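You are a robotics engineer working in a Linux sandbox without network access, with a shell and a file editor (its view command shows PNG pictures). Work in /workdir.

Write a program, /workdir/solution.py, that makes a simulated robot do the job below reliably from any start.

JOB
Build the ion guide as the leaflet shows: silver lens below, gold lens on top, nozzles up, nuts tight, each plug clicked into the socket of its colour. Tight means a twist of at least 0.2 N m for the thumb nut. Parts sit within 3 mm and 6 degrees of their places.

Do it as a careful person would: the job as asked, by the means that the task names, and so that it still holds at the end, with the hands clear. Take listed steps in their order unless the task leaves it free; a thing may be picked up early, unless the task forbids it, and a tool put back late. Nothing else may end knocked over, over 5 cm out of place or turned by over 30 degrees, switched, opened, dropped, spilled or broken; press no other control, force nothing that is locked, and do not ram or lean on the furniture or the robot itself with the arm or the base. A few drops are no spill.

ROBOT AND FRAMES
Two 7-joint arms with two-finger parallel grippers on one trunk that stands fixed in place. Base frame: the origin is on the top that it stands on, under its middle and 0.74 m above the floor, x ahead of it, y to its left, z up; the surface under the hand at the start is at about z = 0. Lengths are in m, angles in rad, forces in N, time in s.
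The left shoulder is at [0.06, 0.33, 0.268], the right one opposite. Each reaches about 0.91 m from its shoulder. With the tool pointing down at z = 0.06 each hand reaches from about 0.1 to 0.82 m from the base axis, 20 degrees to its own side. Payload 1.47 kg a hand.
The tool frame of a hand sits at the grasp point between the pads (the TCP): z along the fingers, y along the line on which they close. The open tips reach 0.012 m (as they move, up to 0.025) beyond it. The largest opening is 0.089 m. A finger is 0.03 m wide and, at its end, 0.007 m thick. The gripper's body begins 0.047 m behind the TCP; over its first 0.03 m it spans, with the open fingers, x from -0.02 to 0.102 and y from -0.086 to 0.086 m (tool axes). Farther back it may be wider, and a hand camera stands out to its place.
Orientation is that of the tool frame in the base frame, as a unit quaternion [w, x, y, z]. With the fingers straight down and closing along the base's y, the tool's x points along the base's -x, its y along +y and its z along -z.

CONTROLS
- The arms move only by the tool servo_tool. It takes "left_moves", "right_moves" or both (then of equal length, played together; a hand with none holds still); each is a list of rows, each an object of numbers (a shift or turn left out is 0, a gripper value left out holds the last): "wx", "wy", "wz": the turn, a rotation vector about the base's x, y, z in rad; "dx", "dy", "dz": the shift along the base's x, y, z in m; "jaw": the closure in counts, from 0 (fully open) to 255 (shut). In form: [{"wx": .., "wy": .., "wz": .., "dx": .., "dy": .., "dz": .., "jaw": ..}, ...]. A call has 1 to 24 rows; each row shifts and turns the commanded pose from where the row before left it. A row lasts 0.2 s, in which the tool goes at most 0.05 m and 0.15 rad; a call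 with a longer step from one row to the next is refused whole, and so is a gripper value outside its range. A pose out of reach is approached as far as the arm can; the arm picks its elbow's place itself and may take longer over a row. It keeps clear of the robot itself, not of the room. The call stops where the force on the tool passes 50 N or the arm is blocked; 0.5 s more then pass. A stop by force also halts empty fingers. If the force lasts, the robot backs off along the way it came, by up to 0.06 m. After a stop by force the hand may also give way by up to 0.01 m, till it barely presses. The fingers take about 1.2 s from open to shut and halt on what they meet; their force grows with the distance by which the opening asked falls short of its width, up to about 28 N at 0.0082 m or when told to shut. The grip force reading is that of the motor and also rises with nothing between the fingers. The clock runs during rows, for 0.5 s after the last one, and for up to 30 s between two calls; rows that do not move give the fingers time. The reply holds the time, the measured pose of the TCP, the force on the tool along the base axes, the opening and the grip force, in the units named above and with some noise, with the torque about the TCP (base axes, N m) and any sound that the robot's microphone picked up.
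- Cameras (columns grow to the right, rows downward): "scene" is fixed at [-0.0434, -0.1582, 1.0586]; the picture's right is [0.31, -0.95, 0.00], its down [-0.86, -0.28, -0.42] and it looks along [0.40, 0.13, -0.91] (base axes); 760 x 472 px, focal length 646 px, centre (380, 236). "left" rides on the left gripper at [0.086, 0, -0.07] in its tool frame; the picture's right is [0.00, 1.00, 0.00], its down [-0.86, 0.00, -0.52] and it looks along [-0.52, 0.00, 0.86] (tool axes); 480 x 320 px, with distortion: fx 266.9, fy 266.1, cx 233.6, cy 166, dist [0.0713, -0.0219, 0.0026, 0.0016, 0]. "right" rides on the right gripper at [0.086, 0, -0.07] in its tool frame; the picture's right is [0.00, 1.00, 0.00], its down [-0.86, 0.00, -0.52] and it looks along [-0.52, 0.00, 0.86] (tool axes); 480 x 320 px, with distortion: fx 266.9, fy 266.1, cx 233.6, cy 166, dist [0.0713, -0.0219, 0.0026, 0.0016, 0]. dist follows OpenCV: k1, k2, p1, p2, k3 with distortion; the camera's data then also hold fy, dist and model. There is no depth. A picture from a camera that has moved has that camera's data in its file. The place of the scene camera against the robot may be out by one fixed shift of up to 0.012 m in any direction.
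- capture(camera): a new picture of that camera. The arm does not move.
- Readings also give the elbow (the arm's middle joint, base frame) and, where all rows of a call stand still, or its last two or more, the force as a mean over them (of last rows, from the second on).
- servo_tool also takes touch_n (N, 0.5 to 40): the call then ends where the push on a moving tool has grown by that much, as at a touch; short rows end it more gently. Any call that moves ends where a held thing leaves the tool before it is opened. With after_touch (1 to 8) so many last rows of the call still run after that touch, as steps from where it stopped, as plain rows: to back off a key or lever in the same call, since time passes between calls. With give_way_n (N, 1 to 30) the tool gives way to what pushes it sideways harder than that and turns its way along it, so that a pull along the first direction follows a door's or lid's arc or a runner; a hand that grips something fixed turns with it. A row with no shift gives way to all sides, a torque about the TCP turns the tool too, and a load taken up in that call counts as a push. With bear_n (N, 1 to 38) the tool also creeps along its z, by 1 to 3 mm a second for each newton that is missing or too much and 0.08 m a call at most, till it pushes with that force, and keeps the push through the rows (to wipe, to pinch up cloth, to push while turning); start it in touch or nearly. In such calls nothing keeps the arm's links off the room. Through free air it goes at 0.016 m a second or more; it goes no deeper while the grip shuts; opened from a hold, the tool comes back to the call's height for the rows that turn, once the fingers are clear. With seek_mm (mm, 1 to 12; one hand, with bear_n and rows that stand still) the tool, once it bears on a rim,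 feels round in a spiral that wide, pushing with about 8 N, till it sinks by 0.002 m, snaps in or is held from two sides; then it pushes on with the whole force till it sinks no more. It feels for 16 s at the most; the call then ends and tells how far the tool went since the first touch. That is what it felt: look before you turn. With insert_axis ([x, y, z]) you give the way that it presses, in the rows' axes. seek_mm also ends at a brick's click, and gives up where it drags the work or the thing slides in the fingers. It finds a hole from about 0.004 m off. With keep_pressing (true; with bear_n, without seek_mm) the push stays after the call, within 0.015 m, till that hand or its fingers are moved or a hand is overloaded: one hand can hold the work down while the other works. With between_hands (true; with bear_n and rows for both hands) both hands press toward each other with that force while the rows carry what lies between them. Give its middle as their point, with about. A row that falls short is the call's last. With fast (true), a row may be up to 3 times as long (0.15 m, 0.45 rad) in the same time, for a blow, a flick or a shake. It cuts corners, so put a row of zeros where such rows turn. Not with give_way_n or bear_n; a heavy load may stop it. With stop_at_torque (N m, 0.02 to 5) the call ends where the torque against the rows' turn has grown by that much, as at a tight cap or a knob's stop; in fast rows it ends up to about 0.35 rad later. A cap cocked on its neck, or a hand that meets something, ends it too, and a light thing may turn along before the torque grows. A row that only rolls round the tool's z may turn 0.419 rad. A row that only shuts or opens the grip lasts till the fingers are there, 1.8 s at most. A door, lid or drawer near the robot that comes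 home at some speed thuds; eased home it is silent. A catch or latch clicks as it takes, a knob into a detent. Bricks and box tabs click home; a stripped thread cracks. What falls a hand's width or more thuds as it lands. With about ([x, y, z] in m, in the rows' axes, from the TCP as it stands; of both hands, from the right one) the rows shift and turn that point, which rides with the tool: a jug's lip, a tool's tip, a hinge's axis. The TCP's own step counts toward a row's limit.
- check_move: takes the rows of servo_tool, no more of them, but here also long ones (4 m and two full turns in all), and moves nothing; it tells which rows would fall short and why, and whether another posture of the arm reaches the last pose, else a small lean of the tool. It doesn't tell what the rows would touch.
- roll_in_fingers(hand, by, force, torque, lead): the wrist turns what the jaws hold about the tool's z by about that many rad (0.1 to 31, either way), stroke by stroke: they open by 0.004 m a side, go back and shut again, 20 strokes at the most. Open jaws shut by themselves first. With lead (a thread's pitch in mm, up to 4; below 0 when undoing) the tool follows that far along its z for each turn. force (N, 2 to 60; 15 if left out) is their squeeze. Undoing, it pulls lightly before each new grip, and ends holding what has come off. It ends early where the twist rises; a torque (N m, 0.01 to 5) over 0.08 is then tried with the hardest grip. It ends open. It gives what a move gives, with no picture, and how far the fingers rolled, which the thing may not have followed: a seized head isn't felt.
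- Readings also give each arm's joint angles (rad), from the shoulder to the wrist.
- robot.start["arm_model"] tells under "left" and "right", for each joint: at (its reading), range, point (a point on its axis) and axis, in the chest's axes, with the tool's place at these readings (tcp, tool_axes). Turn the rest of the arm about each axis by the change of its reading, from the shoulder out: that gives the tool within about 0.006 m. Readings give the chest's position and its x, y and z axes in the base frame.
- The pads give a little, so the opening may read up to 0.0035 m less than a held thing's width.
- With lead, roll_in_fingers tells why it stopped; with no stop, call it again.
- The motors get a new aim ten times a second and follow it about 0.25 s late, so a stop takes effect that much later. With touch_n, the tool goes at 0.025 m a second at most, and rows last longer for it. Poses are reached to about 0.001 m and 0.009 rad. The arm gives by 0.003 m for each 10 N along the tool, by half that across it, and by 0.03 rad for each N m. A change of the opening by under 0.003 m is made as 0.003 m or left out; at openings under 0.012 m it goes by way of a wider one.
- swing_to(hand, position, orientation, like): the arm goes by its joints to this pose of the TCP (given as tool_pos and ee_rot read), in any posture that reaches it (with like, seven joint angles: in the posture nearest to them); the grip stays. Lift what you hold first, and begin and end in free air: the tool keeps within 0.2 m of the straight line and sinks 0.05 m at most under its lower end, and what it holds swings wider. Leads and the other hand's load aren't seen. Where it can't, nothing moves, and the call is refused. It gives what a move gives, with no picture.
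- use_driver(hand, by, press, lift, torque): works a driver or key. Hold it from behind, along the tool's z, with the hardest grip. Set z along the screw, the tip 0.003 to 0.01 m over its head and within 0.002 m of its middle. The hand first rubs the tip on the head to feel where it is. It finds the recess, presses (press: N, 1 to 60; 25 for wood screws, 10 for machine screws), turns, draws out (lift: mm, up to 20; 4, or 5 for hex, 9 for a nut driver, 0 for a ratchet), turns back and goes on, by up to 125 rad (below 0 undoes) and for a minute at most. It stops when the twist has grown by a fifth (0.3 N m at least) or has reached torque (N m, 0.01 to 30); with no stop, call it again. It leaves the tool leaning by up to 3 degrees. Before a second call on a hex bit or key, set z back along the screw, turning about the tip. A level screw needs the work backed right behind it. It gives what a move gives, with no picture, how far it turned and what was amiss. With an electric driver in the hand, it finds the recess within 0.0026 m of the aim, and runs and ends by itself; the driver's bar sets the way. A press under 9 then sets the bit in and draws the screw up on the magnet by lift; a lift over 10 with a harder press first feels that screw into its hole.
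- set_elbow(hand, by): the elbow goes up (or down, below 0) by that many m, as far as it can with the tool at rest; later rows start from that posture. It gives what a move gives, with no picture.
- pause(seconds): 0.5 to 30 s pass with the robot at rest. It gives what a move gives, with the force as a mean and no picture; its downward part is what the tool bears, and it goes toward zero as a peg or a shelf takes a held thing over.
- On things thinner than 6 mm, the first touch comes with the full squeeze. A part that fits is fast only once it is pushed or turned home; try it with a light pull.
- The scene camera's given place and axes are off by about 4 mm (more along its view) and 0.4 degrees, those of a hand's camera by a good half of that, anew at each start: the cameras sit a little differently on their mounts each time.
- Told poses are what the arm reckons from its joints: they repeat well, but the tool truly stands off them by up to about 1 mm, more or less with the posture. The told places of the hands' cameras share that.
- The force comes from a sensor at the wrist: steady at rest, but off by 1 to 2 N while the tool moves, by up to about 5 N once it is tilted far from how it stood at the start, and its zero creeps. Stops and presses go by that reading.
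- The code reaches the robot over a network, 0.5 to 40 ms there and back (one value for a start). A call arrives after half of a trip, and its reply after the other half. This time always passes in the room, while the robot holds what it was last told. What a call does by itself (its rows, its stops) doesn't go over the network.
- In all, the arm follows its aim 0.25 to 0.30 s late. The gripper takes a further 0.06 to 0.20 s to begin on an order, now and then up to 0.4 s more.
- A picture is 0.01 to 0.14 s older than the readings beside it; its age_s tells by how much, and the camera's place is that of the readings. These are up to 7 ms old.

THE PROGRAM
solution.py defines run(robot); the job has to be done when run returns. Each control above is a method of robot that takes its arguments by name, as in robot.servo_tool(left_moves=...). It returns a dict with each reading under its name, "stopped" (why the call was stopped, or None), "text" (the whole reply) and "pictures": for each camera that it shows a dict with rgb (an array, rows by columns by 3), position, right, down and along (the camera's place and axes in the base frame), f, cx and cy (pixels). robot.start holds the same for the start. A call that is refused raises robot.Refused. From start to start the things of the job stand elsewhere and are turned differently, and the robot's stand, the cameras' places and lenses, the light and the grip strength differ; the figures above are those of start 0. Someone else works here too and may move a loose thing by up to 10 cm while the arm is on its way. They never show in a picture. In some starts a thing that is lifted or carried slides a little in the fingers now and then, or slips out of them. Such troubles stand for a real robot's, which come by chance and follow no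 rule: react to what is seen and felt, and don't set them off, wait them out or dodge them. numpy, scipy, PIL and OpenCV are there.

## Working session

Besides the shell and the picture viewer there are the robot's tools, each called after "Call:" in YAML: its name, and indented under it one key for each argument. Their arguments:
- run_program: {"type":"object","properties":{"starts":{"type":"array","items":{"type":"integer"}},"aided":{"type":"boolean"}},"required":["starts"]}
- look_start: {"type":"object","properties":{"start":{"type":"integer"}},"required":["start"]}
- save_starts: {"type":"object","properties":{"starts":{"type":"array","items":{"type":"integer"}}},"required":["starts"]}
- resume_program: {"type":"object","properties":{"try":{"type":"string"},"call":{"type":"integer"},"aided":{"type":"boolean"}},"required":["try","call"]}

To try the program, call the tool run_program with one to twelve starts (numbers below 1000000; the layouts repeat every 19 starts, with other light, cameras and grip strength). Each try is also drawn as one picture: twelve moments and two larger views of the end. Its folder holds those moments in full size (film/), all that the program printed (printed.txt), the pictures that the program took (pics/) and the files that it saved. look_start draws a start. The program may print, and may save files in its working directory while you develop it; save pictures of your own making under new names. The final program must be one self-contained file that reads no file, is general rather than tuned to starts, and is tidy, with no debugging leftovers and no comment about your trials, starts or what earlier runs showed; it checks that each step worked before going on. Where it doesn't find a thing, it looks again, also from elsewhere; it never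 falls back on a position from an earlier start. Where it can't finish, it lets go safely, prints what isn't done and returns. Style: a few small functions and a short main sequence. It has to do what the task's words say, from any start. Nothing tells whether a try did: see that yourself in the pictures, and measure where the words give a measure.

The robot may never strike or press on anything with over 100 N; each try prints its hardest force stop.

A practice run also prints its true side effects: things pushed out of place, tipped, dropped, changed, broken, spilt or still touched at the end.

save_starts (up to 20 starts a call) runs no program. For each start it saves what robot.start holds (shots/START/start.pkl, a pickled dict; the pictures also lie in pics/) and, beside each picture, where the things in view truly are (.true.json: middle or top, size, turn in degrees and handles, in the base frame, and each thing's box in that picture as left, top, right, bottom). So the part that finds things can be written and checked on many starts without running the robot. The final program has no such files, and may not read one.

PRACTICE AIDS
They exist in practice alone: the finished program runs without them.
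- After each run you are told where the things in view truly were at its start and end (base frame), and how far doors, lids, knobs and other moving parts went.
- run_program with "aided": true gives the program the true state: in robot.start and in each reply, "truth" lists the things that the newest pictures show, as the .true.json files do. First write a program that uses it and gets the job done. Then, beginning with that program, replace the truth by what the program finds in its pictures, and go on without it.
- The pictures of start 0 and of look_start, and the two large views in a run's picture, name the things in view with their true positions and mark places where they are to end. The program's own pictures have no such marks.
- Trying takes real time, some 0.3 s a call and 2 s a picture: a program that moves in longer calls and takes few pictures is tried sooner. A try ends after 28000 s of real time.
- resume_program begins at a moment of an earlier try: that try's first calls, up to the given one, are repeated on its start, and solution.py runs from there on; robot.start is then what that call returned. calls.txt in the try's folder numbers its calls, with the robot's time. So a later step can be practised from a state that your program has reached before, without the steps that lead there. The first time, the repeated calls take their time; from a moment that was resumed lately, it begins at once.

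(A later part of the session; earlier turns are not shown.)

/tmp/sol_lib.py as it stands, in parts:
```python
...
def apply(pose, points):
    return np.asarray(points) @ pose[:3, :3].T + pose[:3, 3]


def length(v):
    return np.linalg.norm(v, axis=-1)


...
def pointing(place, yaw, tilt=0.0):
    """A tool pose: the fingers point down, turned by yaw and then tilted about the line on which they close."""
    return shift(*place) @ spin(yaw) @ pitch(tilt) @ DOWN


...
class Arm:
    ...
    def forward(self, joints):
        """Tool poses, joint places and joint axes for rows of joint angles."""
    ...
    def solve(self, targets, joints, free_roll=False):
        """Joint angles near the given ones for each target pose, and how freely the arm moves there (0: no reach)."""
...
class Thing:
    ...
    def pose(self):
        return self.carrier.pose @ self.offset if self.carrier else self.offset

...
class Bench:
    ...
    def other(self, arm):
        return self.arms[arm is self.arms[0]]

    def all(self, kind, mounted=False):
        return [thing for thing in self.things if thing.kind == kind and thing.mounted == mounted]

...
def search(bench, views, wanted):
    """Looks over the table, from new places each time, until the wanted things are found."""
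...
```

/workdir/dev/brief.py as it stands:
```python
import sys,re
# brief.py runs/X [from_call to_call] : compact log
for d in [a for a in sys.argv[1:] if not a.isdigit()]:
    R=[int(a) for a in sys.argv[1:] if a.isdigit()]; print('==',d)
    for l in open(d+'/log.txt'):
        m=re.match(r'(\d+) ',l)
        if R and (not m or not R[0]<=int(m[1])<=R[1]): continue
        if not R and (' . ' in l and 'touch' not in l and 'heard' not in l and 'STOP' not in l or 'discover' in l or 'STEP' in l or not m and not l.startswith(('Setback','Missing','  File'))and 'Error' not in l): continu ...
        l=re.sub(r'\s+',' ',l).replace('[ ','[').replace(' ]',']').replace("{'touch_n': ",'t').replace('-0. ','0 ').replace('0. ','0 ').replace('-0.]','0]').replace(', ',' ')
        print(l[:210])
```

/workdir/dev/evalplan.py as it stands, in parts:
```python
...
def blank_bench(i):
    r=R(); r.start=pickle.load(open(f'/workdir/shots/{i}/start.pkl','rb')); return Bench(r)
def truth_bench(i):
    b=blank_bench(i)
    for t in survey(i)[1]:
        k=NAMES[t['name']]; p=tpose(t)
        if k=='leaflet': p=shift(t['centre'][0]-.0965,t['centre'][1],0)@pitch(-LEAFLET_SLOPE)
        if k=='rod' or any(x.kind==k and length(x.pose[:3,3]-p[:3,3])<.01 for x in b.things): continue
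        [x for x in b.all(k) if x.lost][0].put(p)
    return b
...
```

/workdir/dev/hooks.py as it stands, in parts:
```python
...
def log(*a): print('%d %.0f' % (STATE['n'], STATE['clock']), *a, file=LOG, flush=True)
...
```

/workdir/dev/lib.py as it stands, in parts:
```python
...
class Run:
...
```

Call:
run_program:
  starts: [42,43,51,52,53,54]
  aided: true

```text
start 42: the program ran to its end; ended at 195 s after 134 calls; force stops 0; side effects: none; picture: runs/021_start42/film.png
truly, at the start (base frame, m): guide flange middle [0.318, -0.112, 0.089], turned -107.0 degrees; entrance lens middle [0.345, 0.128, 0.021], turned -104.0 degrees; exit lens middle [0.422, 0.108, 0.021], turned -104.0 degrees; rod yoke middle [0.115, -0.087, 0.005], turned -174.0 degrees; lens spacer middle [0.21, 0.151, 0.006], turned -45.0 degrees; lens spacer middle [0.263, 0.144, 0.006], turned 72.0 degrees; lens spacer middle [0.116, 0.027, 0.006], turned 131.0 degrees; lens spacer middle [0.258, 0.3, 0.006], turned 165.0 degrees; pole rod middle [0.403, -0.306, 0.057], turned -102.0 degrees; pole rod middle [0.393, -0.351, 0.057], turned -102.0 degrees; pole rod middle [0.384, -0.396, 0.057], turned -102.0 degrees; pole rod middle [0.374, -0.441, 0.057], turned -102.0 degrees; thumb nut middle [0.239, -0.409, 0.01], turned -32.0 degrees; thumb nut middle [0.003, -0.255, 0.01], turned -98.0 degrees; red shorting plug middle [0.244, -0.315, 0.007], turned -25.0 degrees; blue shorting plug middle [0.506, -0.405, 0.007], turned 161.0 degrees
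truly, at the end (base frame, m): guide flange middle [0.318, -0.112, 0.089], turned -107.0 degrees; entrance lens middle [0.345, 0.128, 0.021], turned -104.0 degrees; exit lens middle [0.422, 0.108, 0.021], turned -104.0 degrees; rod yoke middle [0.115, -0.087, 0.005], turned -174.0 degrees; rod yoke middle [0.037, -0.447, 0.005], turned -25.0 degrees; lens spacer middle [0.21, 0.151, 0.006], turned -45.0 degrees; lens spacer middle [0.263, 0.144, 0.006], turned 72.0 degrees; lens spacer middle [0.116, 0.027, 0.006], turned 131.0 degrees; lens spacer middle [0.258, 0.3, 0.006], turned 165.0 degrees; pole rod middle [0.403, -0.306, 0.057], turned -102.0 degrees; pole rod middle [0.393, -0.351, 0.057], turned -102.0 degrees; pole rod middle [0.384, -0.396, 0.057], turned -102.0 degrees; pole rod middle [0.374, -0.441, 0.057], turned -102.0 degrees; thumb nut middle [0.239, -0.409, 0.01], turned -32.0 degrees; thumb nut middle [0.221, 0.0, 0.01], turned 147.0 degrees; red shorting plug middle [0.244, -0.315, 0.007], turned -25.0 degrees

start 43: the program ran to its end; ended at 202 s after 142 calls; force stops 0; side effects: none; picture: runs/021_start43/film.png
truly, at the start (base frame, m): guide flange middle [0.341, -0.126, 0.089], turned 78.0 degrees; entrance lens middle [0.249, 0.14, 0.021], turned -96.0 degrees; exit lens middle [0.328, 0.131, 0.021], turned -96.0 degrees; rod yoke middle [0.026, 0.127, 0.005], turned 108.0 degrees; rod yoke middle [0.121, -0.085, 0.005], turned 59.0 degrees; lens spacer middle [0.216, 0.238, 0.006], turned -171.0 degrees; lens spacer middle [0.24, 0.005, 0.006], turned 99.0 degrees; lens spacer middle [0.408, 0.196, 0.006], turned 22.0 degrees; lens spacer middle [0.117, 0.262, 0.006], turned -150.0 degrees; pole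 rod middle [0.375, -0.247, 0.057], turned -91.0 degrees; pole rod middle [0.374, -0.293, 0.057], turned -91.0 degrees; pole rod middle [0.373, -0.339, 0.057], turned -91.0 degrees; pole rod middle [0.372, -0.385, 0.057], turned -91.0 degrees; thumb nut middle [0.388, -0.545, 0.01], turned -74.0 degrees; thumb nut middle [0.074, -0.237, 0.01], turned 87.0 degrees; red shorting plug middle [0.344, -0.447, 0.007], turned -84.0 degrees
truly, at the end (base frame, m): guide flange middle [0.341, -0.126, 0.089], turned 78.0 degrees; entrance lens middle [0.249, 0.14, 0.021], turned -96.0 degrees; exit lens middle [0.328, 0.131, 0.021], turned -96.0 degrees; rod yoke middle [0.026, 0.127, 0.005], turned 108.0 degrees; rod yoke middle [0.121, -0.085, 0.005], turned 59.0 degrees; lens spacer middle [0.216, 0.238, 0.006], turned -171.0 degrees; lens spacer middle [0.24, 0.005, 0.006], turned 99.0 degrees; lens spacer middle [0.408, 0.196, 0.006], turned 22.0 degrees; lens spacer middle [0.401, -0.001, 0.006], turned 54.0 degrees; pole rod middle [0.375, -0.247, 0.057], turned -91.0 degrees; pole rod middle [0.374, -0.293, 0.057], turned -91.0 degrees; pole rod middle [0.373, -0.339, 0.057], turned -91.0 degrees; pole rod middle [0.372, -0.385, 0.057], turned -91.0 degrees; thumb nut middle [0.388, -0.545, 0.01], turned -74.0 degrees; thumb nut middle [0.2, -0.139, 0.01], turned 96.0 degrees; red shorting plug middle [0.344, -0.447, 0.007], turned -84.0 degrees

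start 51: the program ran to its end; ended at 212 s after 134 calls; force stops 0; side effects: none; picture: runs/021_start51/film.png
truly, at the start (base frame, m): guide flange middle [0.218, 0.094, 0.089], turned 165.0 degrees; entrance lens middle [0.331, 0.317, 0.021], turned -101.0 degrees; exit lens middle [0.409, 0.302, 0.021], turned -101.0 degrees; rod yoke middle [0.128, -0.078, 0.005], turned 18.0 degrees; lens spacer middle [0.109, 0.246, 0.006], turned 60.0 degrees; lens spacer middle [0.392, 0.529, 0.006], turned -33.0 degrees; lens spacer middle [0.419, 0.119, 0.006], turned 74.0 degrees; lens spacer middle [0.255, 0.377, 0.006], turned -166.0 degrees; pole rod middle [0.398, -0.104, 0.057], turned -99.0 degrees; pole rod middle [0.391, -0.15, 0.057], turned -99.0 degrees; pole rod middle [0.384, -0.195, 0.057], turned -99.0 degrees; pole rod middle [0.378, -0.241, 0.057], turned -99.0 degrees; thumb nut middle [0.374, 0.083, 0.01], turned 103.0 degrees; thumb nut middle [0.127, -0.191, 0.01], turned 21.0 degrees; red shorting plug middle [0.281, -0.093, 0.007], turned 159.0 degrees; blue shorting plug middle [0.242, -0.191, 0.007], turned 158.0 degrees
truly, at the end (base frame, m): guide flange middle [0.219, 0.094, 0.089], turned 163.0 degrees; entrance lens middle [0.331, 0.317, 0.021], turned -101.0 degrees; exit lens middle [0.409, 0.302, 0.021], turned -101.0 degrees; rod yoke middle [0.232, 0.507, 0.005], turned -119.0 degrees; rod yoke middle [0.128, -0.078, 0.005], turned 18.0 degrees; lens spacer middle [0.22, -0.12, 0.006], turned 102.0 degrees; lens spacer middle [0.392, 0.529, 0.006], turned -33.0 degrees; lens spacer middle [0.419, 0.119, 0.006], turned 74.0 degrees; lens spacer middle [0.255, 0.377, 0.006], turned -166.0 degrees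; pole rod middle [0.398, -0.104, 0.057], turned -99.0 degrees; pole rod middle [0.391, -0.15, 0.057], turned -99.0 degrees; pole rod middle [0.384, -0.195, 0.057], turned -99.0 degrees; pole rod middle [0.378, -0.241, 0.057], turned -99.0 degrees; thumb nut middle [0.374, 0.083, 0.01], turned 103.0 degrees; thumb nut middle [0.127, -0.191, 0.01], turned 21.0 degrees; red shorting plug middle [0.281, -0.093, 0.007], turned 159.0 degrees

start 52: the program ran to its end; ended at 248 s after 155 calls; force stops 1, the hardest at 50 N; side effects: none; picture: runs/021_start52/film.png
truly, at the start (base frame, m): guide flange middle [0.341, 0.133, 0.089], turned 12.0 degrees; entrance lens middle [0.27, 0.355, 0.021], turned -100.0 degrees; exit lens middle [0.349, 0.341, 0.021], turned -100.0 degrees; rod yoke middle [0.101, 0.556, 0.005], turned 109.0 degrees; lens spacer middle [-0.001, 0.257, 0.006], turned 7.0 degrees; lens spacer middle [0.19, 0.232, 0.006], turned -36.0 degrees; lens spacer middle [0.091, 0.426, 0.006], turned 3.0 degrees; lens spacer middle [0.223, 0.543, 0.006], turned 42.0 degrees; pole rod middle [0.322, 0.008, 0.057], turned -80.0 degrees; pole rod middle [0.331, -0.037, 0.057], turned -80.0 degrees; pole rod middle [0.339, -0.082, 0.057], turned -80.0 degrees; pole rod middle [0.347, -0.127, 0.057], turned -80.0 degrees; thumb nut middle [0.385, -0.192, 0.01], turned -102.0 degrees; thumb nut middle [0.411, -0.112, 0.01], turned 160.0 degrees; blue shorting plug middle [0.252, 0.025, 0.007], turned -32.0 degrees; ion guide leaflet middle [0.536, 0.142, 0.133], turned -89.0 degrees
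truly, at the end (base frame, m): guide flange middle [0.341, 0.133, 0.089], turned 12.0 degrees; entrance lens middle [0.27, 0.355, 0.021], turned -100.0 degrees; exit lens middle [0.349, 0.341, 0.021], turned -100.0 degrees; rod yoke middle [0.101, 0.556, 0.005], turned 109.0 degrees; lens spacer middle [0.258, -0.06, 0.006], turned -29.0 degrees; lens spacer middle [0.19, 0.232, 0.006], turned -36.0 degrees; lens spacer middle [0.14, -0.121, 0.006], turned -107.0 degrees; lens spacer middle [0.223, 0.543, 0.006], turned 42.0 degrees; pole rod middle [0.322, 0.008, 0.057], turned -80.0 degrees; pole rod middle [0.331, -0.037, 0.057], turned -80.0 degrees; pole rod middle [0.339, -0.082, 0.057], turned -80.0 degrees; pole rod middle [0.347, -0.127, 0.057], turned -80.0 degrees; thumb nut middle [0.385, -0.192, 0.01], turned -102.0 degrees; thumb nut middle [0.411, -0.112, 0.01], turned 160.0 degrees; red shorting plug middle [0.11, 0.014, 0.007], turned 88.0 degrees; blue shorting plug middle [0.252, 0.025, 0.007], turned -32.0 degrees

start 53: the program ran to its end; ended at 177 s after 127 calls; force stops 0; side effects: none; picture: runs/021_start53/film.png
truly, at the start (base frame, m): guide flange middle [0.359, -0.111, 0.089], turned 169.0 degrees; entrance lens middle [0.335, 0.094, 0.021], turned -97.0 degrees; exit lens middle [0.415, 0.084, 0.021], turned -97.0 degrees; rod yoke middle [0.228, -0.081, 0.005], turned -89.0 degrees; rod yoke middle [0.127, -0.206, 0.005], turned -155.0 degrees; lens spacer middle [0.103, 0.055, 0.006], turned 136.0 degrees; lens spacer middle [0.175, 0.21, 0.006], turned -6.0 degrees; lens spacer middle [0.116, 0.261, 0.006], turned 115.0 degrees; lens spacer middle [0.192, 0.035, 0.006], turned 104.0 degrees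; pole rod middle [0.385, -0.253, 0.057], turned -68.0 degrees; pole rod middle [0.402, -0.296, 0.057], turned -68.0 degrees; pole rod middle [0.419, -0.339, 0.057], turned -68.0 degrees; pole rod middle [0.436, -0.381, 0.057], turned -68.0 degrees; thumb nut middle [0.305, -0.522, 0.01], turned -10.0 degrees; red shorting plug middle [0.553, -0.374, 0.007], turned 11.0 degrees; blue shorting plug middle [0.203, -0.335, 0.007], turned 45.0 degrees
truly, at the end (base frame, m): guide flange middle [0.359, -0.111, 0.089], turned 169.0 degrees; entrance lens middle [0.335, 0.094, 0.021], turned -97.0 degrees; exit lens middle [0.415, 0.084, 0.021], turned -97.0 degrees; rod yoke middle [0.228, -0.081, 0.005], turned -89.0 degrees; rod yoke middle [0.127, -0.206, 0.005], turned -155.0 degrees; lens spacer middle [0.103, 0.055, 0.006], turned 136.0 degrees; lens spacer middle [0.175, 0.21, 0.006], turned -6.0 degrees; lens spacer middle [0.22, 0.121, 0.006], turned 134.0 degrees; lens spacer middle [0.192, 0.035, 0.006], turned 104.0 degrees; pole rod middle [0.385, -0.253, 0.057], turned -68.0 degrees; pole rod middle [0.402, -0.296, 0.057], turned -68.0 degrees; pole rod middle [0.419, -0.339, 0.057], turned -68.0 degrees; pole rod middle [0.436, -0.381, 0.057], turned -68.0 degrees; thumb nut middle [0.305, -0.522, 0.01], turned -10.0 degrees; thumb nut middle [0.194, -0.416, 0.01], turned 31.0 degrees; red shorting plug middle [0.553, -0.374, 0.007], turned 11.0 degrees

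start 54: the program ran to its end; ended at 309 s after 126 calls; force stops 0; side effects: none; picture: runs/021_start54/film.png
truly, at the start (base frame, m): guide flange middle [0.272, -0.17, 0.089], turned 2.0 degrees; entrance lens middle [0.297, 0.043, 0.021], turned -101.0 degrees; exit lens middle [0.376, 0.028, 0.021], turned -101.0 degrees; rod yoke middle [0.171, 0.157, 0.005], turned -170.0 degrees; rod yoke middle [0.267, -0.549, 0.005], turned -125.0 degrees; lens spacer middle [0.032, 0.252, 0.006], turned 47.0 degrees; lens spacer middle [0.285, 0.209, 0.006], turned 167.0 degrees; lens spacer middle [0.421, -0.154, 0.006], turned -76.0 degrees; lens spacer middle [0.077, 0.162, 0.006], turned 45.0 degrees; pole rod middle [0.417, -0.258, 0.057], turned -101.0 degrees; pole rod middle [0.408, -0.303, 0.057], turned -101.0 degrees; pole rod middle [0.399, -0.348, 0.057], turned -101.0 degrees; pole rod middle [0.39, -0.393, 0.057], turned -101.0 degrees; thumb nut middle [0.302, -0.302, 0.01], turned 100.0 degrees; red shorting plug middle [0.17, -0.283, 0.007], turned -46.0 degrees; blue shorting plug middle [0.45, -0.11, 0.007], turned 93.0 degrees
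truly, at the end (base frame, m): guide flange middle [0.272, -0.17, 0.089], turned 2.0 degrees; entrance lens middle [0.297, 0.043, 0.021], turned -101.0 degrees; exit lens middle [0.376, 0.028, 0.021], turned -101.0 degrees; rod yoke middle [0.171, 0.157, 0.005], turned -170.0 degrees; rod yoke middle [0.267, -0.549, 0.005], turned -125.0 degrees; lens spacer middle [0.032, 0.252, 0.006], turned 47.0 degrees; lens spacer middle [0.285, 0.209, 0.006], turned 167.0 degrees; lens spacer middle [0.421, -0.154, 0.006], turned -76.0 degrees; lens spacer middle [0.077, 0.162, 0.006], turned 45.0 degrees; pole rod middle [0.417, -0.258, 0.057], turned -101.0 degrees; pole rod middle [0.408, -0.303, 0.057], turned -101.0 degrees; pole rod middle [0.399, -0.348, 0.057], turned -101.0 degrees; pole rod middle [0.39, -0.393, 0.057], turned -101.0 degrees; thumb nut middle [0.189, -0.334, 0.01], turned -39.0 degrees; thumb nut middle [0.302, -0.302, 0.01], turned 100.0 degrees; red shorting plug middle [0.17, -0.283, 0.007], turned -46.0 degrees
failure spacer
```

```bash
cd /workdir; for s in 42 43 51 52 53 54; do python dev/brief.py runs/021_start$s | grep -v "CAL\|LOCATE\|SET_DOWN\|t6}" | cut -c1-230 | head -14; done
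```

```text
== runs/021_start42
105 112 planned 6.526095242 
105 112 PICK nut right c2.9 w41 tilt -0.60 at [0.001 -0.253 0.035] J[2.2 -0.6 0 2.4 0 1.9 0] 
109 143 CHECK right hand would fall short: row 3 (row 3: the arm would meet the robot's body; short by 0.029 m and 0.0 rad; another posture of the arm reaches the last pose) 
109 143 RECOVER Blocked("the right arm can't get down there") 
109 143 planned 5.208113346000001 
109 143 PICK nut left c2.8 w41 tilt 0.80 at [-0.002 -0.249 0.034] J[1.7 -0.1 0.3 2.1 -0.9 0.9 1.7] 
111 152 REFUSED swing_to it found no way there; nothing moved 
113 153 REFUSED swing_to it found no way there; nothing moved 
113 153 RECOVER Blocked('the left arm found no way') 
113 153 planned 5.872795459000002 
113 153 PICK nut left c3.3 w41 tilt -0.60 at [0.001 -0.253 0.035] J[2. 0 -0.1 2. -0.7 0.9 -1.8] 
114 153 REFUSED swing_to it found no way there; nothing moved 
116 159 REFUSED swing_to it found no way there; nothing moved 
== runs/021_start43
105 114 planned 6.4955372350000005 
105 114 PICK spacer right c3.0 w88 tilt 0.80 at [0.123 0.257 0.029] J[1.3 0.1 -0.3 2. 0.9 1.2 -1.8] 
112 145 measure spacer q 0.91 moved [0.2 -0.5 0] [0 0 0.] err [0.4 -0.7 0] tilt 0 yaw -150.0 
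114 148 . servo r [-13.8 11.5 -17.4] t7} -> [122.8 256.7 29.] F [-0.6 0.1 -0.2] Tz -0.01 w 0.0888 
117 152 REFUSED swing_to it found no way there; nothing moved 
124 168 planned 5.799124541999998 
124 168 PICK nut right c2.6 w88 tilt -0.60 at [0.074 -0.235 0.035] J[1.4 -0.6 0 2.4 0 1.9 0.] 
130 182 measure nut q 0.80 moved [-0.3 -1.2 0] [0 0 0] err [-0.4 -1.5 0] tilt 0 yaw 87.0 
132 184 . servo r [-2.2 -13.9 -20.6] t7} -> [74.2 -235.8 35.3] F [0.1 0.0 0.4] Tz 0.0 w 0.0888 
142 202 END 
== runs/021_start51
105 116 planned 17.193510105 
105 116 PICK spacer right c3.0 w31 tilt 0.97 at [0.12 0.243 0.027] J[1.2 0.5 -0.3 1.5 1. 1.7 -2.2] 
112 157 measure spacer q 0.82 moved [1.5 0.6 0] [0 0 0.] err [1.1 0 0] tilt 0 yaw 60.0 
114 160 . servo r [-20.1 4.7 -14.1] t7} -> [125.5 245.9 31.6] F [-1.7 -0.2 -0.7] Tz -0.06 w 0.0316 {'the right forearm leant on something up to 16 N': ''} 
114 160 RECOVER Setback('something is in the way of the spacer') 
115 162 planned 15.862422298000006 
115 162 PICK spacer left c4.3 w31 tilt 0.97 at [0.122 0.243 0.027] J[1.6 -0.6 -1. 2.3 0.1 2. -2.4] 
122 190 measure spacer q 0.83 moved [-0.7 -0.7 0] [0 0 0.] err [0.4 -0.7 0] tilt 0 yaw 60.0 
124 192 . servo l [-20.1 4.7 -14.1] t7} -> [120.7 242.3 26.8] F [1.2 -0.2 0.9] Tz 0.0 w 0.0308 
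134 212 END 
== runs/021_start52
105 118 planned 6.334110071999998 
105 118 PICK spacer right c2.9 w31 tilt 0.80 at [-0.005 0.252 0.029] J[1.7 0 0.3 2.1 -0.9 1. 1.7] 
107 142 REFUSED swing_to it found no way there; nothing moved 
109 142 REFUSED swing_to it found no way there; nothing moved 
109 142 RECOVER Blocked('the right arm found no way') 
109 142 planned 7.481526442 
109 142 PICK spacer right c4.4 w88 tilt 0.80 at [-0.003 0.251 0.029] J[1.6 -0.2 0.4 2.3 -0.9 0.7 1.5] 
110 142 REFUSED swing_to it found no way there; nothing moved 
112 151 REFUSED swing_to it found no way there; nothing moved 
112 151 RECOVER Blocked('the right arm found no way') 
112 151 planned 6.312575247999998 
112 151 PICK spacer left c3.4 w31 tilt -0.60 at [-0.001 0.255 0.03] J[2.3 -0.6 0 2.4 0 1.9 0] 
115 163 CHECK left hand would fall short: row 3 (row 3: the arm would meet the robot's body; short by 0.033 m and 0.0 rad; another posture of the arm reaches the last pose) 
== runs/021_start53
105 115 planned 6.262723717 
105 115 PICK spacer right c3.0 w88 tilt 0.80 at [0.123 0.257 0.029] J[1.3 0.1 -0.3 1.9 0.9 1.3 -1.9] 
109 144 CHECK right hand would fall short: row 3 (row 3: the arm would meet the robot's body; short by 0.01 m and 0.0 rad; another posture of the arm reaches the last pose) 
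109 144 RECOVER Blocked("the right arm can't get down there") 
109 144 planned 5.835564611000002 
109 144 PICK spacer right c3.6 w88 tilt 0.80 at [0.12 0.255 0.029] J[1.6 -0.2 -0.4 2.3 0.9 0.6 -1.5] 
115 155 measure spacer q 0.94 moved [-0.1 -1.5 0] [0 0 0.] err [0.8 -0.8 0] tilt 0 yaw 115.0 
117 158 . servo r [-7.8 16.1 -17.4] t7} -> [120 252.8 29.2] F [0.1 0.1 -0.1] Tz 0.0 w 0.0888 
127 177 END 
== runs/021_start54
105 115 planned 15.785942218999999 
105 115 PICK spacer right c3.1 w88 tilt 0.97 at [0.023 0.243 0.028] J[1.5 -0.1 0.5 2.2 -1.2 0.9 1.9] 
107 148 REFUSED swing_to it found no way there; nothing moved 
109 149 REFUSED swing_to it found no way there; nothing moved 
109 149 RECOVER Blocked('the right arm found no way') 
109 149 planned 14.131461456000004 
109 149 RECOVER Blocked('no way') 
109 149 planned 14.911145434000005 
109 149 PICK spacer right c3.1 w88 tilt 0.97 at [0.023 0.243 0.028] J[1.5 -0.1 0.5 2.2 -1.2 0.9 1.9] 
110 149 REFUSED swing_to it found no way there; nothing moved 
112 179 REFUSED swing_to it found no way there; nothing moved 
112 179 RECOVER Blocked('the right arm found no way') 
112 179 planned 11.716902341999997 
```

```bash
cd /workdir && for s in 42 52; do python dev/brief.py runs/021_start$s 116 200 | grep -v "CAL\|LOCATE\|t6}\|planned\|pause" | cut -c1-250 | head -32; done; grep "REFUSED" runs/021_start*/log.txt | cut -d' ' -f3- | sort | uniq -c
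```

```text
== runs/021_start42
116 159 REFUSED swing_to it found no way there; nothing moved 
116 159 RECOVER Blocked('the left arm found no way') 
116 159 PICK nut right c4.3 w88 tilt -0.60 at [0.002 -0.252 0.035] J[2.1 -0.6 0 2.4 0.1 1.9 0.1] 
117 169 . swing r -> [-27.5 -200.8 294.2] F [0.2 0.4 0.1] Tz -0.03 w 0.0407 
118 171 . servo r [0 0 0] 0 -> [-27.5 -200.8 293.7] F [0.1 -0.1 0.3] Tz 0.0 w 0.0888 
120 173 . servo r [17.6 -26. -217.8] -> [-9.9 -227.4 75.6] F [0.0 0.2 0.2] Tz 0.0 w 0.0888 
122 174 measure nut q 0.79 moved [0.1 -0.7 0] [0 0 0] err [0 -0.5 0] tilt 0 yaw -98.0 
123 175 . servo r [5.9 -13.6 -20.7] -> [-4.1 -240.4 55.1] F [-0.2 0.2 -0.1] Tz 0.01 w 0.0888 
124 176 . servo r [5.8 -12.9 -20.6] t7} -> [2.5 -253.7 34.8] F [0.0 0.1 0.3] Tz 0.01 w 0.0888 
125 178 . servo r [0 0 0] 255 -> [2.1 -253.7 34.6] F [-2.1 0.0 0.2] Tz -0.04 w 0.0266 
126 180 . servo r [-29.3 52.4 259.1] -> [-27.2 -201.4 293.8] F [0.0 0.1 0.0] Tz 0.0 w 0.0266 
126 180 SET_DOWN nut right c2.5 w35 tilt -0.60 at [0.223 0 0.035] J[0.8 -0.1 0 2. 0.4 1.7 0.8] 
127 184 . swing r -> [223.2 0.1 293.6] F [0.1 0.6 0.6] Tz 0.06 w 0.0266 
129 185 . servo r [0 0 -209.] -> [222.7 -0.6 84.9] F [0.1 0.9 0.7] Tz 0.1 w 0.0266 
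131 190 . servo r [0 0 0] 156 -> [222.6 -0.4 34.3] F [0.4 0.8 0.7] Tz 0.09 w 0.0348 
132 191 . servo r [0 0 259.6] -> [222.1 -0.1 293.7] F [0.2 0.5 0.8] Tz 0.06 w 0.0348 
133 192 . swing l -> [272.1 542. 330.3] F [0.6 -0.2 0.2] Tz -0.01 w 0.0888 
134 195 . swing r -> [271.5 -542.1 330.2] F [0.2 0.0 0.0] Tz 0.01 w 0.0348 
134 195 END 
== runs/021_start52
116 173 . swing l -> [271.8 542.8 330.] F [0.1 0.4 -0.1] Tz 0.0 w 0.0307 
117 173 REFUSED swing_to it found no way there; nothing moved 
118 174 . swing r -> [272.6 -542.4 330.] F [0.2 0.2 0.1] Tz 0.01 w 0.0888 
119 174 REFUSED swing_to it found no way there; nothing moved 
119 174 RECOVER Blocked('the right arm found no way') 
119 174 PICK spacer left c4.8 w88 tilt -0.60 at [-0.001 0.255 0.03] J[2.1 -0.6 0 2.4 0 1.9 0.1] 
120 184 . swing l -> [-33.6 205.2 285.3] F [-0.7 0.1 0.0] Tz -0.05 w 0.0307 
121 185 . servo l [0 0 0] 0 -> [-33.4 205.1 286.4] F [-0.3 0.1 0.0] Tz -0.02 w 0.0888 
123 187 . servo l [18.8 25.3 -214.6] -> [-14.3 230.9 70.8] F [-0.7 0.6 -0.1] Tz -0.08 w 0.0888 
125 188 measure spacer q 0.69 moved [-0.4 0.5 -0.1] [0 0 0.] err [1. 0.8 -0.1] tilt 0 yaw 7.0 
126 189 . servo l [6.2 13. -20.7] -> [-8.1 243. 50.6] F [-0.7 -0.2 0.5] Tz -0.05 w 0.0888 
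127 191 . servo l [6.6 12.5 -20.6] t7} -> [-0.7 256. 30.4] F [-0.6 -0.3 0.0] Tz -0.03 w 0.0888 
128 192 . servo l [0 0 0] 255 -> [-1.4 255.6 29.9] F [-0.2 0.5 -0.2] Tz -0.02 w 0.0168 
129 193 . servo l [-31.6 -50.8 256.] -> [-1.4 255.7 29.9] F [-0.2 0.4 0.1] Tz -0.02 w 0.0168 STOP the arm was blocked (arm near the robot's body) {'stops so far': 1 'stopped in row 1 (left hand)': "the arm was 
129 193 SET_DOWN spacer left c3.8 w25 tilt -0.60 at [0.258 -0.061 0.03] J[1.4 0 0 2. -0.6 1.5 -1.1] 
130 197 . swing l -> [55. 186.3 29.7] F [-0.1 0.7 0.2] Tz -0.06 w 0.0165 stopped (left hand): the force on the tool passed its limit at 50 N (the readings are from {'stops so far': '2 the hardest at 50 N' 'stop
131 200 . swing l -> [272.2 542.2 330.1] F [0.0 0.5 0.0] Tz 0.0 w 0.0165 {'stops so far': '2 the hardest at 50 N'} 
132 204 . swing l -> [257.5 -61.4 286.3] F [-0.3 0.7 0.0] Tz -0.06 w 0.0165 {'stops so far': '2 the hardest at 50 N'} 
134 205 . servo l [0 0 -205.9] -> [257.6 -61.2 80.] F [-0.1 0.3 -0.3] Tz -0.04 w 0.0165 {'stops so far': '2 the hardest at 50 N'} 
136 209 . servo l [0 0 0] 185 -> [258.1 -61.1 29.8] F [-0.3 0.4 -0.2] Tz -0.04 w 0.0244 {'stops so far': '2 the hardest at 50 N'} 
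137 211 . servo l [0 0 256.2] -> [257.4 -60.5 286.3] F [0.1 0.8 0.1] Tz -0.06 w 0.0244 {'stops so far': '2 the hardest at 50 N'} 
137 211 STEP 1 clear_away 
137 211 PICK spacer left c4.5 w31 tilt 0.80 at [0.084 0.432 0.029] J[-0.9 -0.9 -0.9 2.5 0 1.9 -2.1] 
138 218 . swing l -> [55.6 486. 285.8] F [0.4 0.9 -0.1] Tz -0.1 w 0.0244 {'stops so far': '2 the hardest at 50 N'} 
139 219 . servo l [0 0 0] 166 -> [55.7 486.2 285.7] F [0.4 0.7 0.2] Tz -0.07 w 0.0314 {'stops so far': '2 the hardest at 50 N'} 
141 221 . servo l [0.8 -30.3 -222.] -> [56.7 455.9 64.] F [0.6 0.8 -0.1] Tz -0.1 w 0.0314 {'stops so far': '2 the hardest at 50 N'} 
143 222 measure spacer q 0.67 moved [0 -0.6 0] [0 0 0.] err [-1.2 1. 0] tilt 0 yaw 3.0 
144 223 . servo l [13.7 -12.2 -17.4] -> [70.4 443.3 46.1] F [0.6 1.1 -0.1] Tz -0.12 w 0.0314 {'stops so far': '2 the hardest at 50 N'} 
145 225 . servo l [13.7 -11.6 -17.4] t7} -> [84.4 432.1 29.3] F [1.3 0.9 0.3] Tz -0.16 w 0.0314 {'stops so far': '2 the hardest at 50 N'} 
146 226 . servo l [0 0 0] 255 -> [84.4 432.2 29.2] F [1.0 0.9 0.1] Tz -0.14 w 0.0168 {'stops so far': '2 the hardest at 50 N'} 
147 228 . servo l [-28.2 54.1 256.9] -> [56. 486.3 286.3] F [0.2 0.4 -0.5] Tz -0.05 w 0.0168 {'stops so far': '2 the hardest at 50 N'} 
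     23    REFUSED swing_to it found no way there; nothing moved
```

```bash
cd /workdir && awk '$2>190 && $2<198' runs/021_start52/calls.txt; cat > /tmp/t7.py <<'E'
__name__='x'
exec(open('/workdir/dev/evalplan.py').read())
b=blank_bench(13); A={a.side:a for a in b.arms}
def chain(a,J):
    _,P,X=a.forward(J[None]); P,X=P[0],X[0]
    s=np.sign((P[3]-P[4])@X[4]); knee=P[4]+s*0.25*X[4]
    return P,X,knee
def seg(a,b_): return a+np.linspace(0,1,30)[:,None]*(b_-a)
import re
for f in sorted(glob.glob('/workdir/runs/021*/log.txt')):
    L=open(f).read().split('\n'); seen=set()
    for i,l in enumerate(L):
        m=re.search(r'(PICK|SET_DOWN) .*(left|right) c.* J\[(.*)\]',l)
        if m and m[3] not in seen:
            seen.add(m[3]); J=np.array(m[3].split(),float); a=A[m[2]]; P,X,k=chain(a,J)
            nxt=next(x for x in L[i+1:] if 'RECOVER' in x or 'servo' in x)
            d=lambda p: length(p[:,:2]-[-.02,0]).min()
            o=lambda p: length(p[:,None]-b.other(a).parked_links).min()
            if d(seg(k,P[4]))<.2 or 'found no' in nxt: print(f[-15:-8],m[2],J,'mast: upper %.3f line %.3f fore %.3f wrist %.3f | other %.3f %.3f'%(d(seg(P[1],P[3])),d(seg(P[3],P[4])),d(seg(k,P[4])),d(seg(P[4],P[6])),o(seg(k,P[4])),o(seg(P[4],P[6]))),'REFUSED' if 'found no' in nxt else 'ok')
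a=A['right']; t=pointing([.1255,.2459,.0316],0,0)
R=Run('021_start51'); v=[r for r in R.R['views'].values() if r['call']==112][0]; t=v['tool'].copy(); t[:3,3]=[.1255,.2459,.0316]
b2=truth_bench(13); p=min(b2.all('spacer'),key=lambda t:length(t.pose[:2,3]-[.109,.246]))
top=t.copy(); J=np.array([[1.2,.5,-.3,1.5,1.,1.7,-2.2]])
for z in(.28,.2,.1,.0316): top[2,3]=z; J,_=a.solve(top[None],J)
P,X,k=chain(a,J[0]); print(J,'\n',P[[3,4,6]],X[[4,5,6]]); print('studs',apply(b2.flange.pose,[[.045,0,.178],[-.045,0,.178]]))
E
python /tmp/t7.py
```

```text
121 190.6 s servo_tool
122 192.5 s servo_tool
123 193.1 s servo_tool
124 196.7 s swing_to
start42 right [ 2.2 -0.6 -0.   2.4 -0.   1.9 -0. ] mast: upper 0.340 line 0.155 fore 0.155 wrist 0.148 | other 0.389 0.388 ok
start42 left [ 1.7 -0.1  0.3  2.1 -0.9  0.9  1.7] mast: upper 0.318 line 0.071 fore 0.071 wrist 0.078 | other 0.254 0.197 REFUSED
start42 left [ 2.  -0.  -0.1  2.  -0.7  0.9 -1.8] mast: upper 0.287 line 0.031 fore 0.031 wrist 0.066 | other 0.206 0.149 REFUSED
start42 right [ 2.1 -0.6  0.   2.4  0.1  1.9  0.1] mast: upper 0.340 line 0.137 fore 0.137 wrist 0.137 | other 0.375 0.374 ok
start43 right [ 1.4 -0.6  0.   2.4  0.   1.9  0. ] mast: upper 0.340 line 0.158 fore 0.158 wrist 0.152 | other 0.368 0.367 ok
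start43 right [ 1.2 -0.4 -0.   2.2 -0.2  1.8 -0.4] mast: upper 0.340 line 0.194 fore 0.194 wrist 0.194 | other 0.361 0.361 ok
start52 right [ 1.7 -0.   0.3  2.1 -0.9  1.   1.7] mast: upper 0.288 line 0.065 fore 0.065 wrist 0.084 | other 0.245 0.206 REFUSED
start52 right [ 1.6 -0.2  0.4  2.3 -0.9  0.7  1.5] mast: upper 0.340 line 0.077 fore 0.077 wrist 0.076 | other 0.294 0.244 REFUSED
start52 left [ 2.3 -0.6 -0.   2.4 -0.   1.9 -0. ] mast: upper 0.339 line 0.175 fore 0.175 wrist 0.170 | other 0.406 0.405 ok
start52 right [ 2.   0.  -0.1  2.  -0.7  1.  -1.7] mast: upper 0.287 line 0.031 fore 0.031 wrist 0.066 | other 0.206 0.151 REFUSED
start52 left [ 2.1 -0.6  0.   2.4  0.   1.9  0.1] mast: upper 0.339 line 0.137 fore 0.137 wrist 0.128 | other 0.375 0.373 ok
start52 left [ 1.4 -0.  -0.   2.  -0.6  1.5 -1.1] mast: upper 0.292 line 0.135 fore 0.135 wrist 0.159 | other 0.242 0.242 ok
start54 right [ 1.5 -0.1  0.5  2.2 -1.2  0.9  1.9] mast: upper 0.317 line 0.073 fore 0.074 wrist 0.078 | other 0.270 0.216 REFUSEDTraceback (most recent call last):
  File "/tmp/t7.py", line 22, in <module>
    b2=truth_bench(13); p=min(b2.all('spacer'),key=lambda t:length(t.pose[:2,3]-[.109,.246]))
  File "<string>", line 6, in truth_bench
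  File "<string>", line 4, in blank_bench
TypeError: 'Run' object is not callable
```

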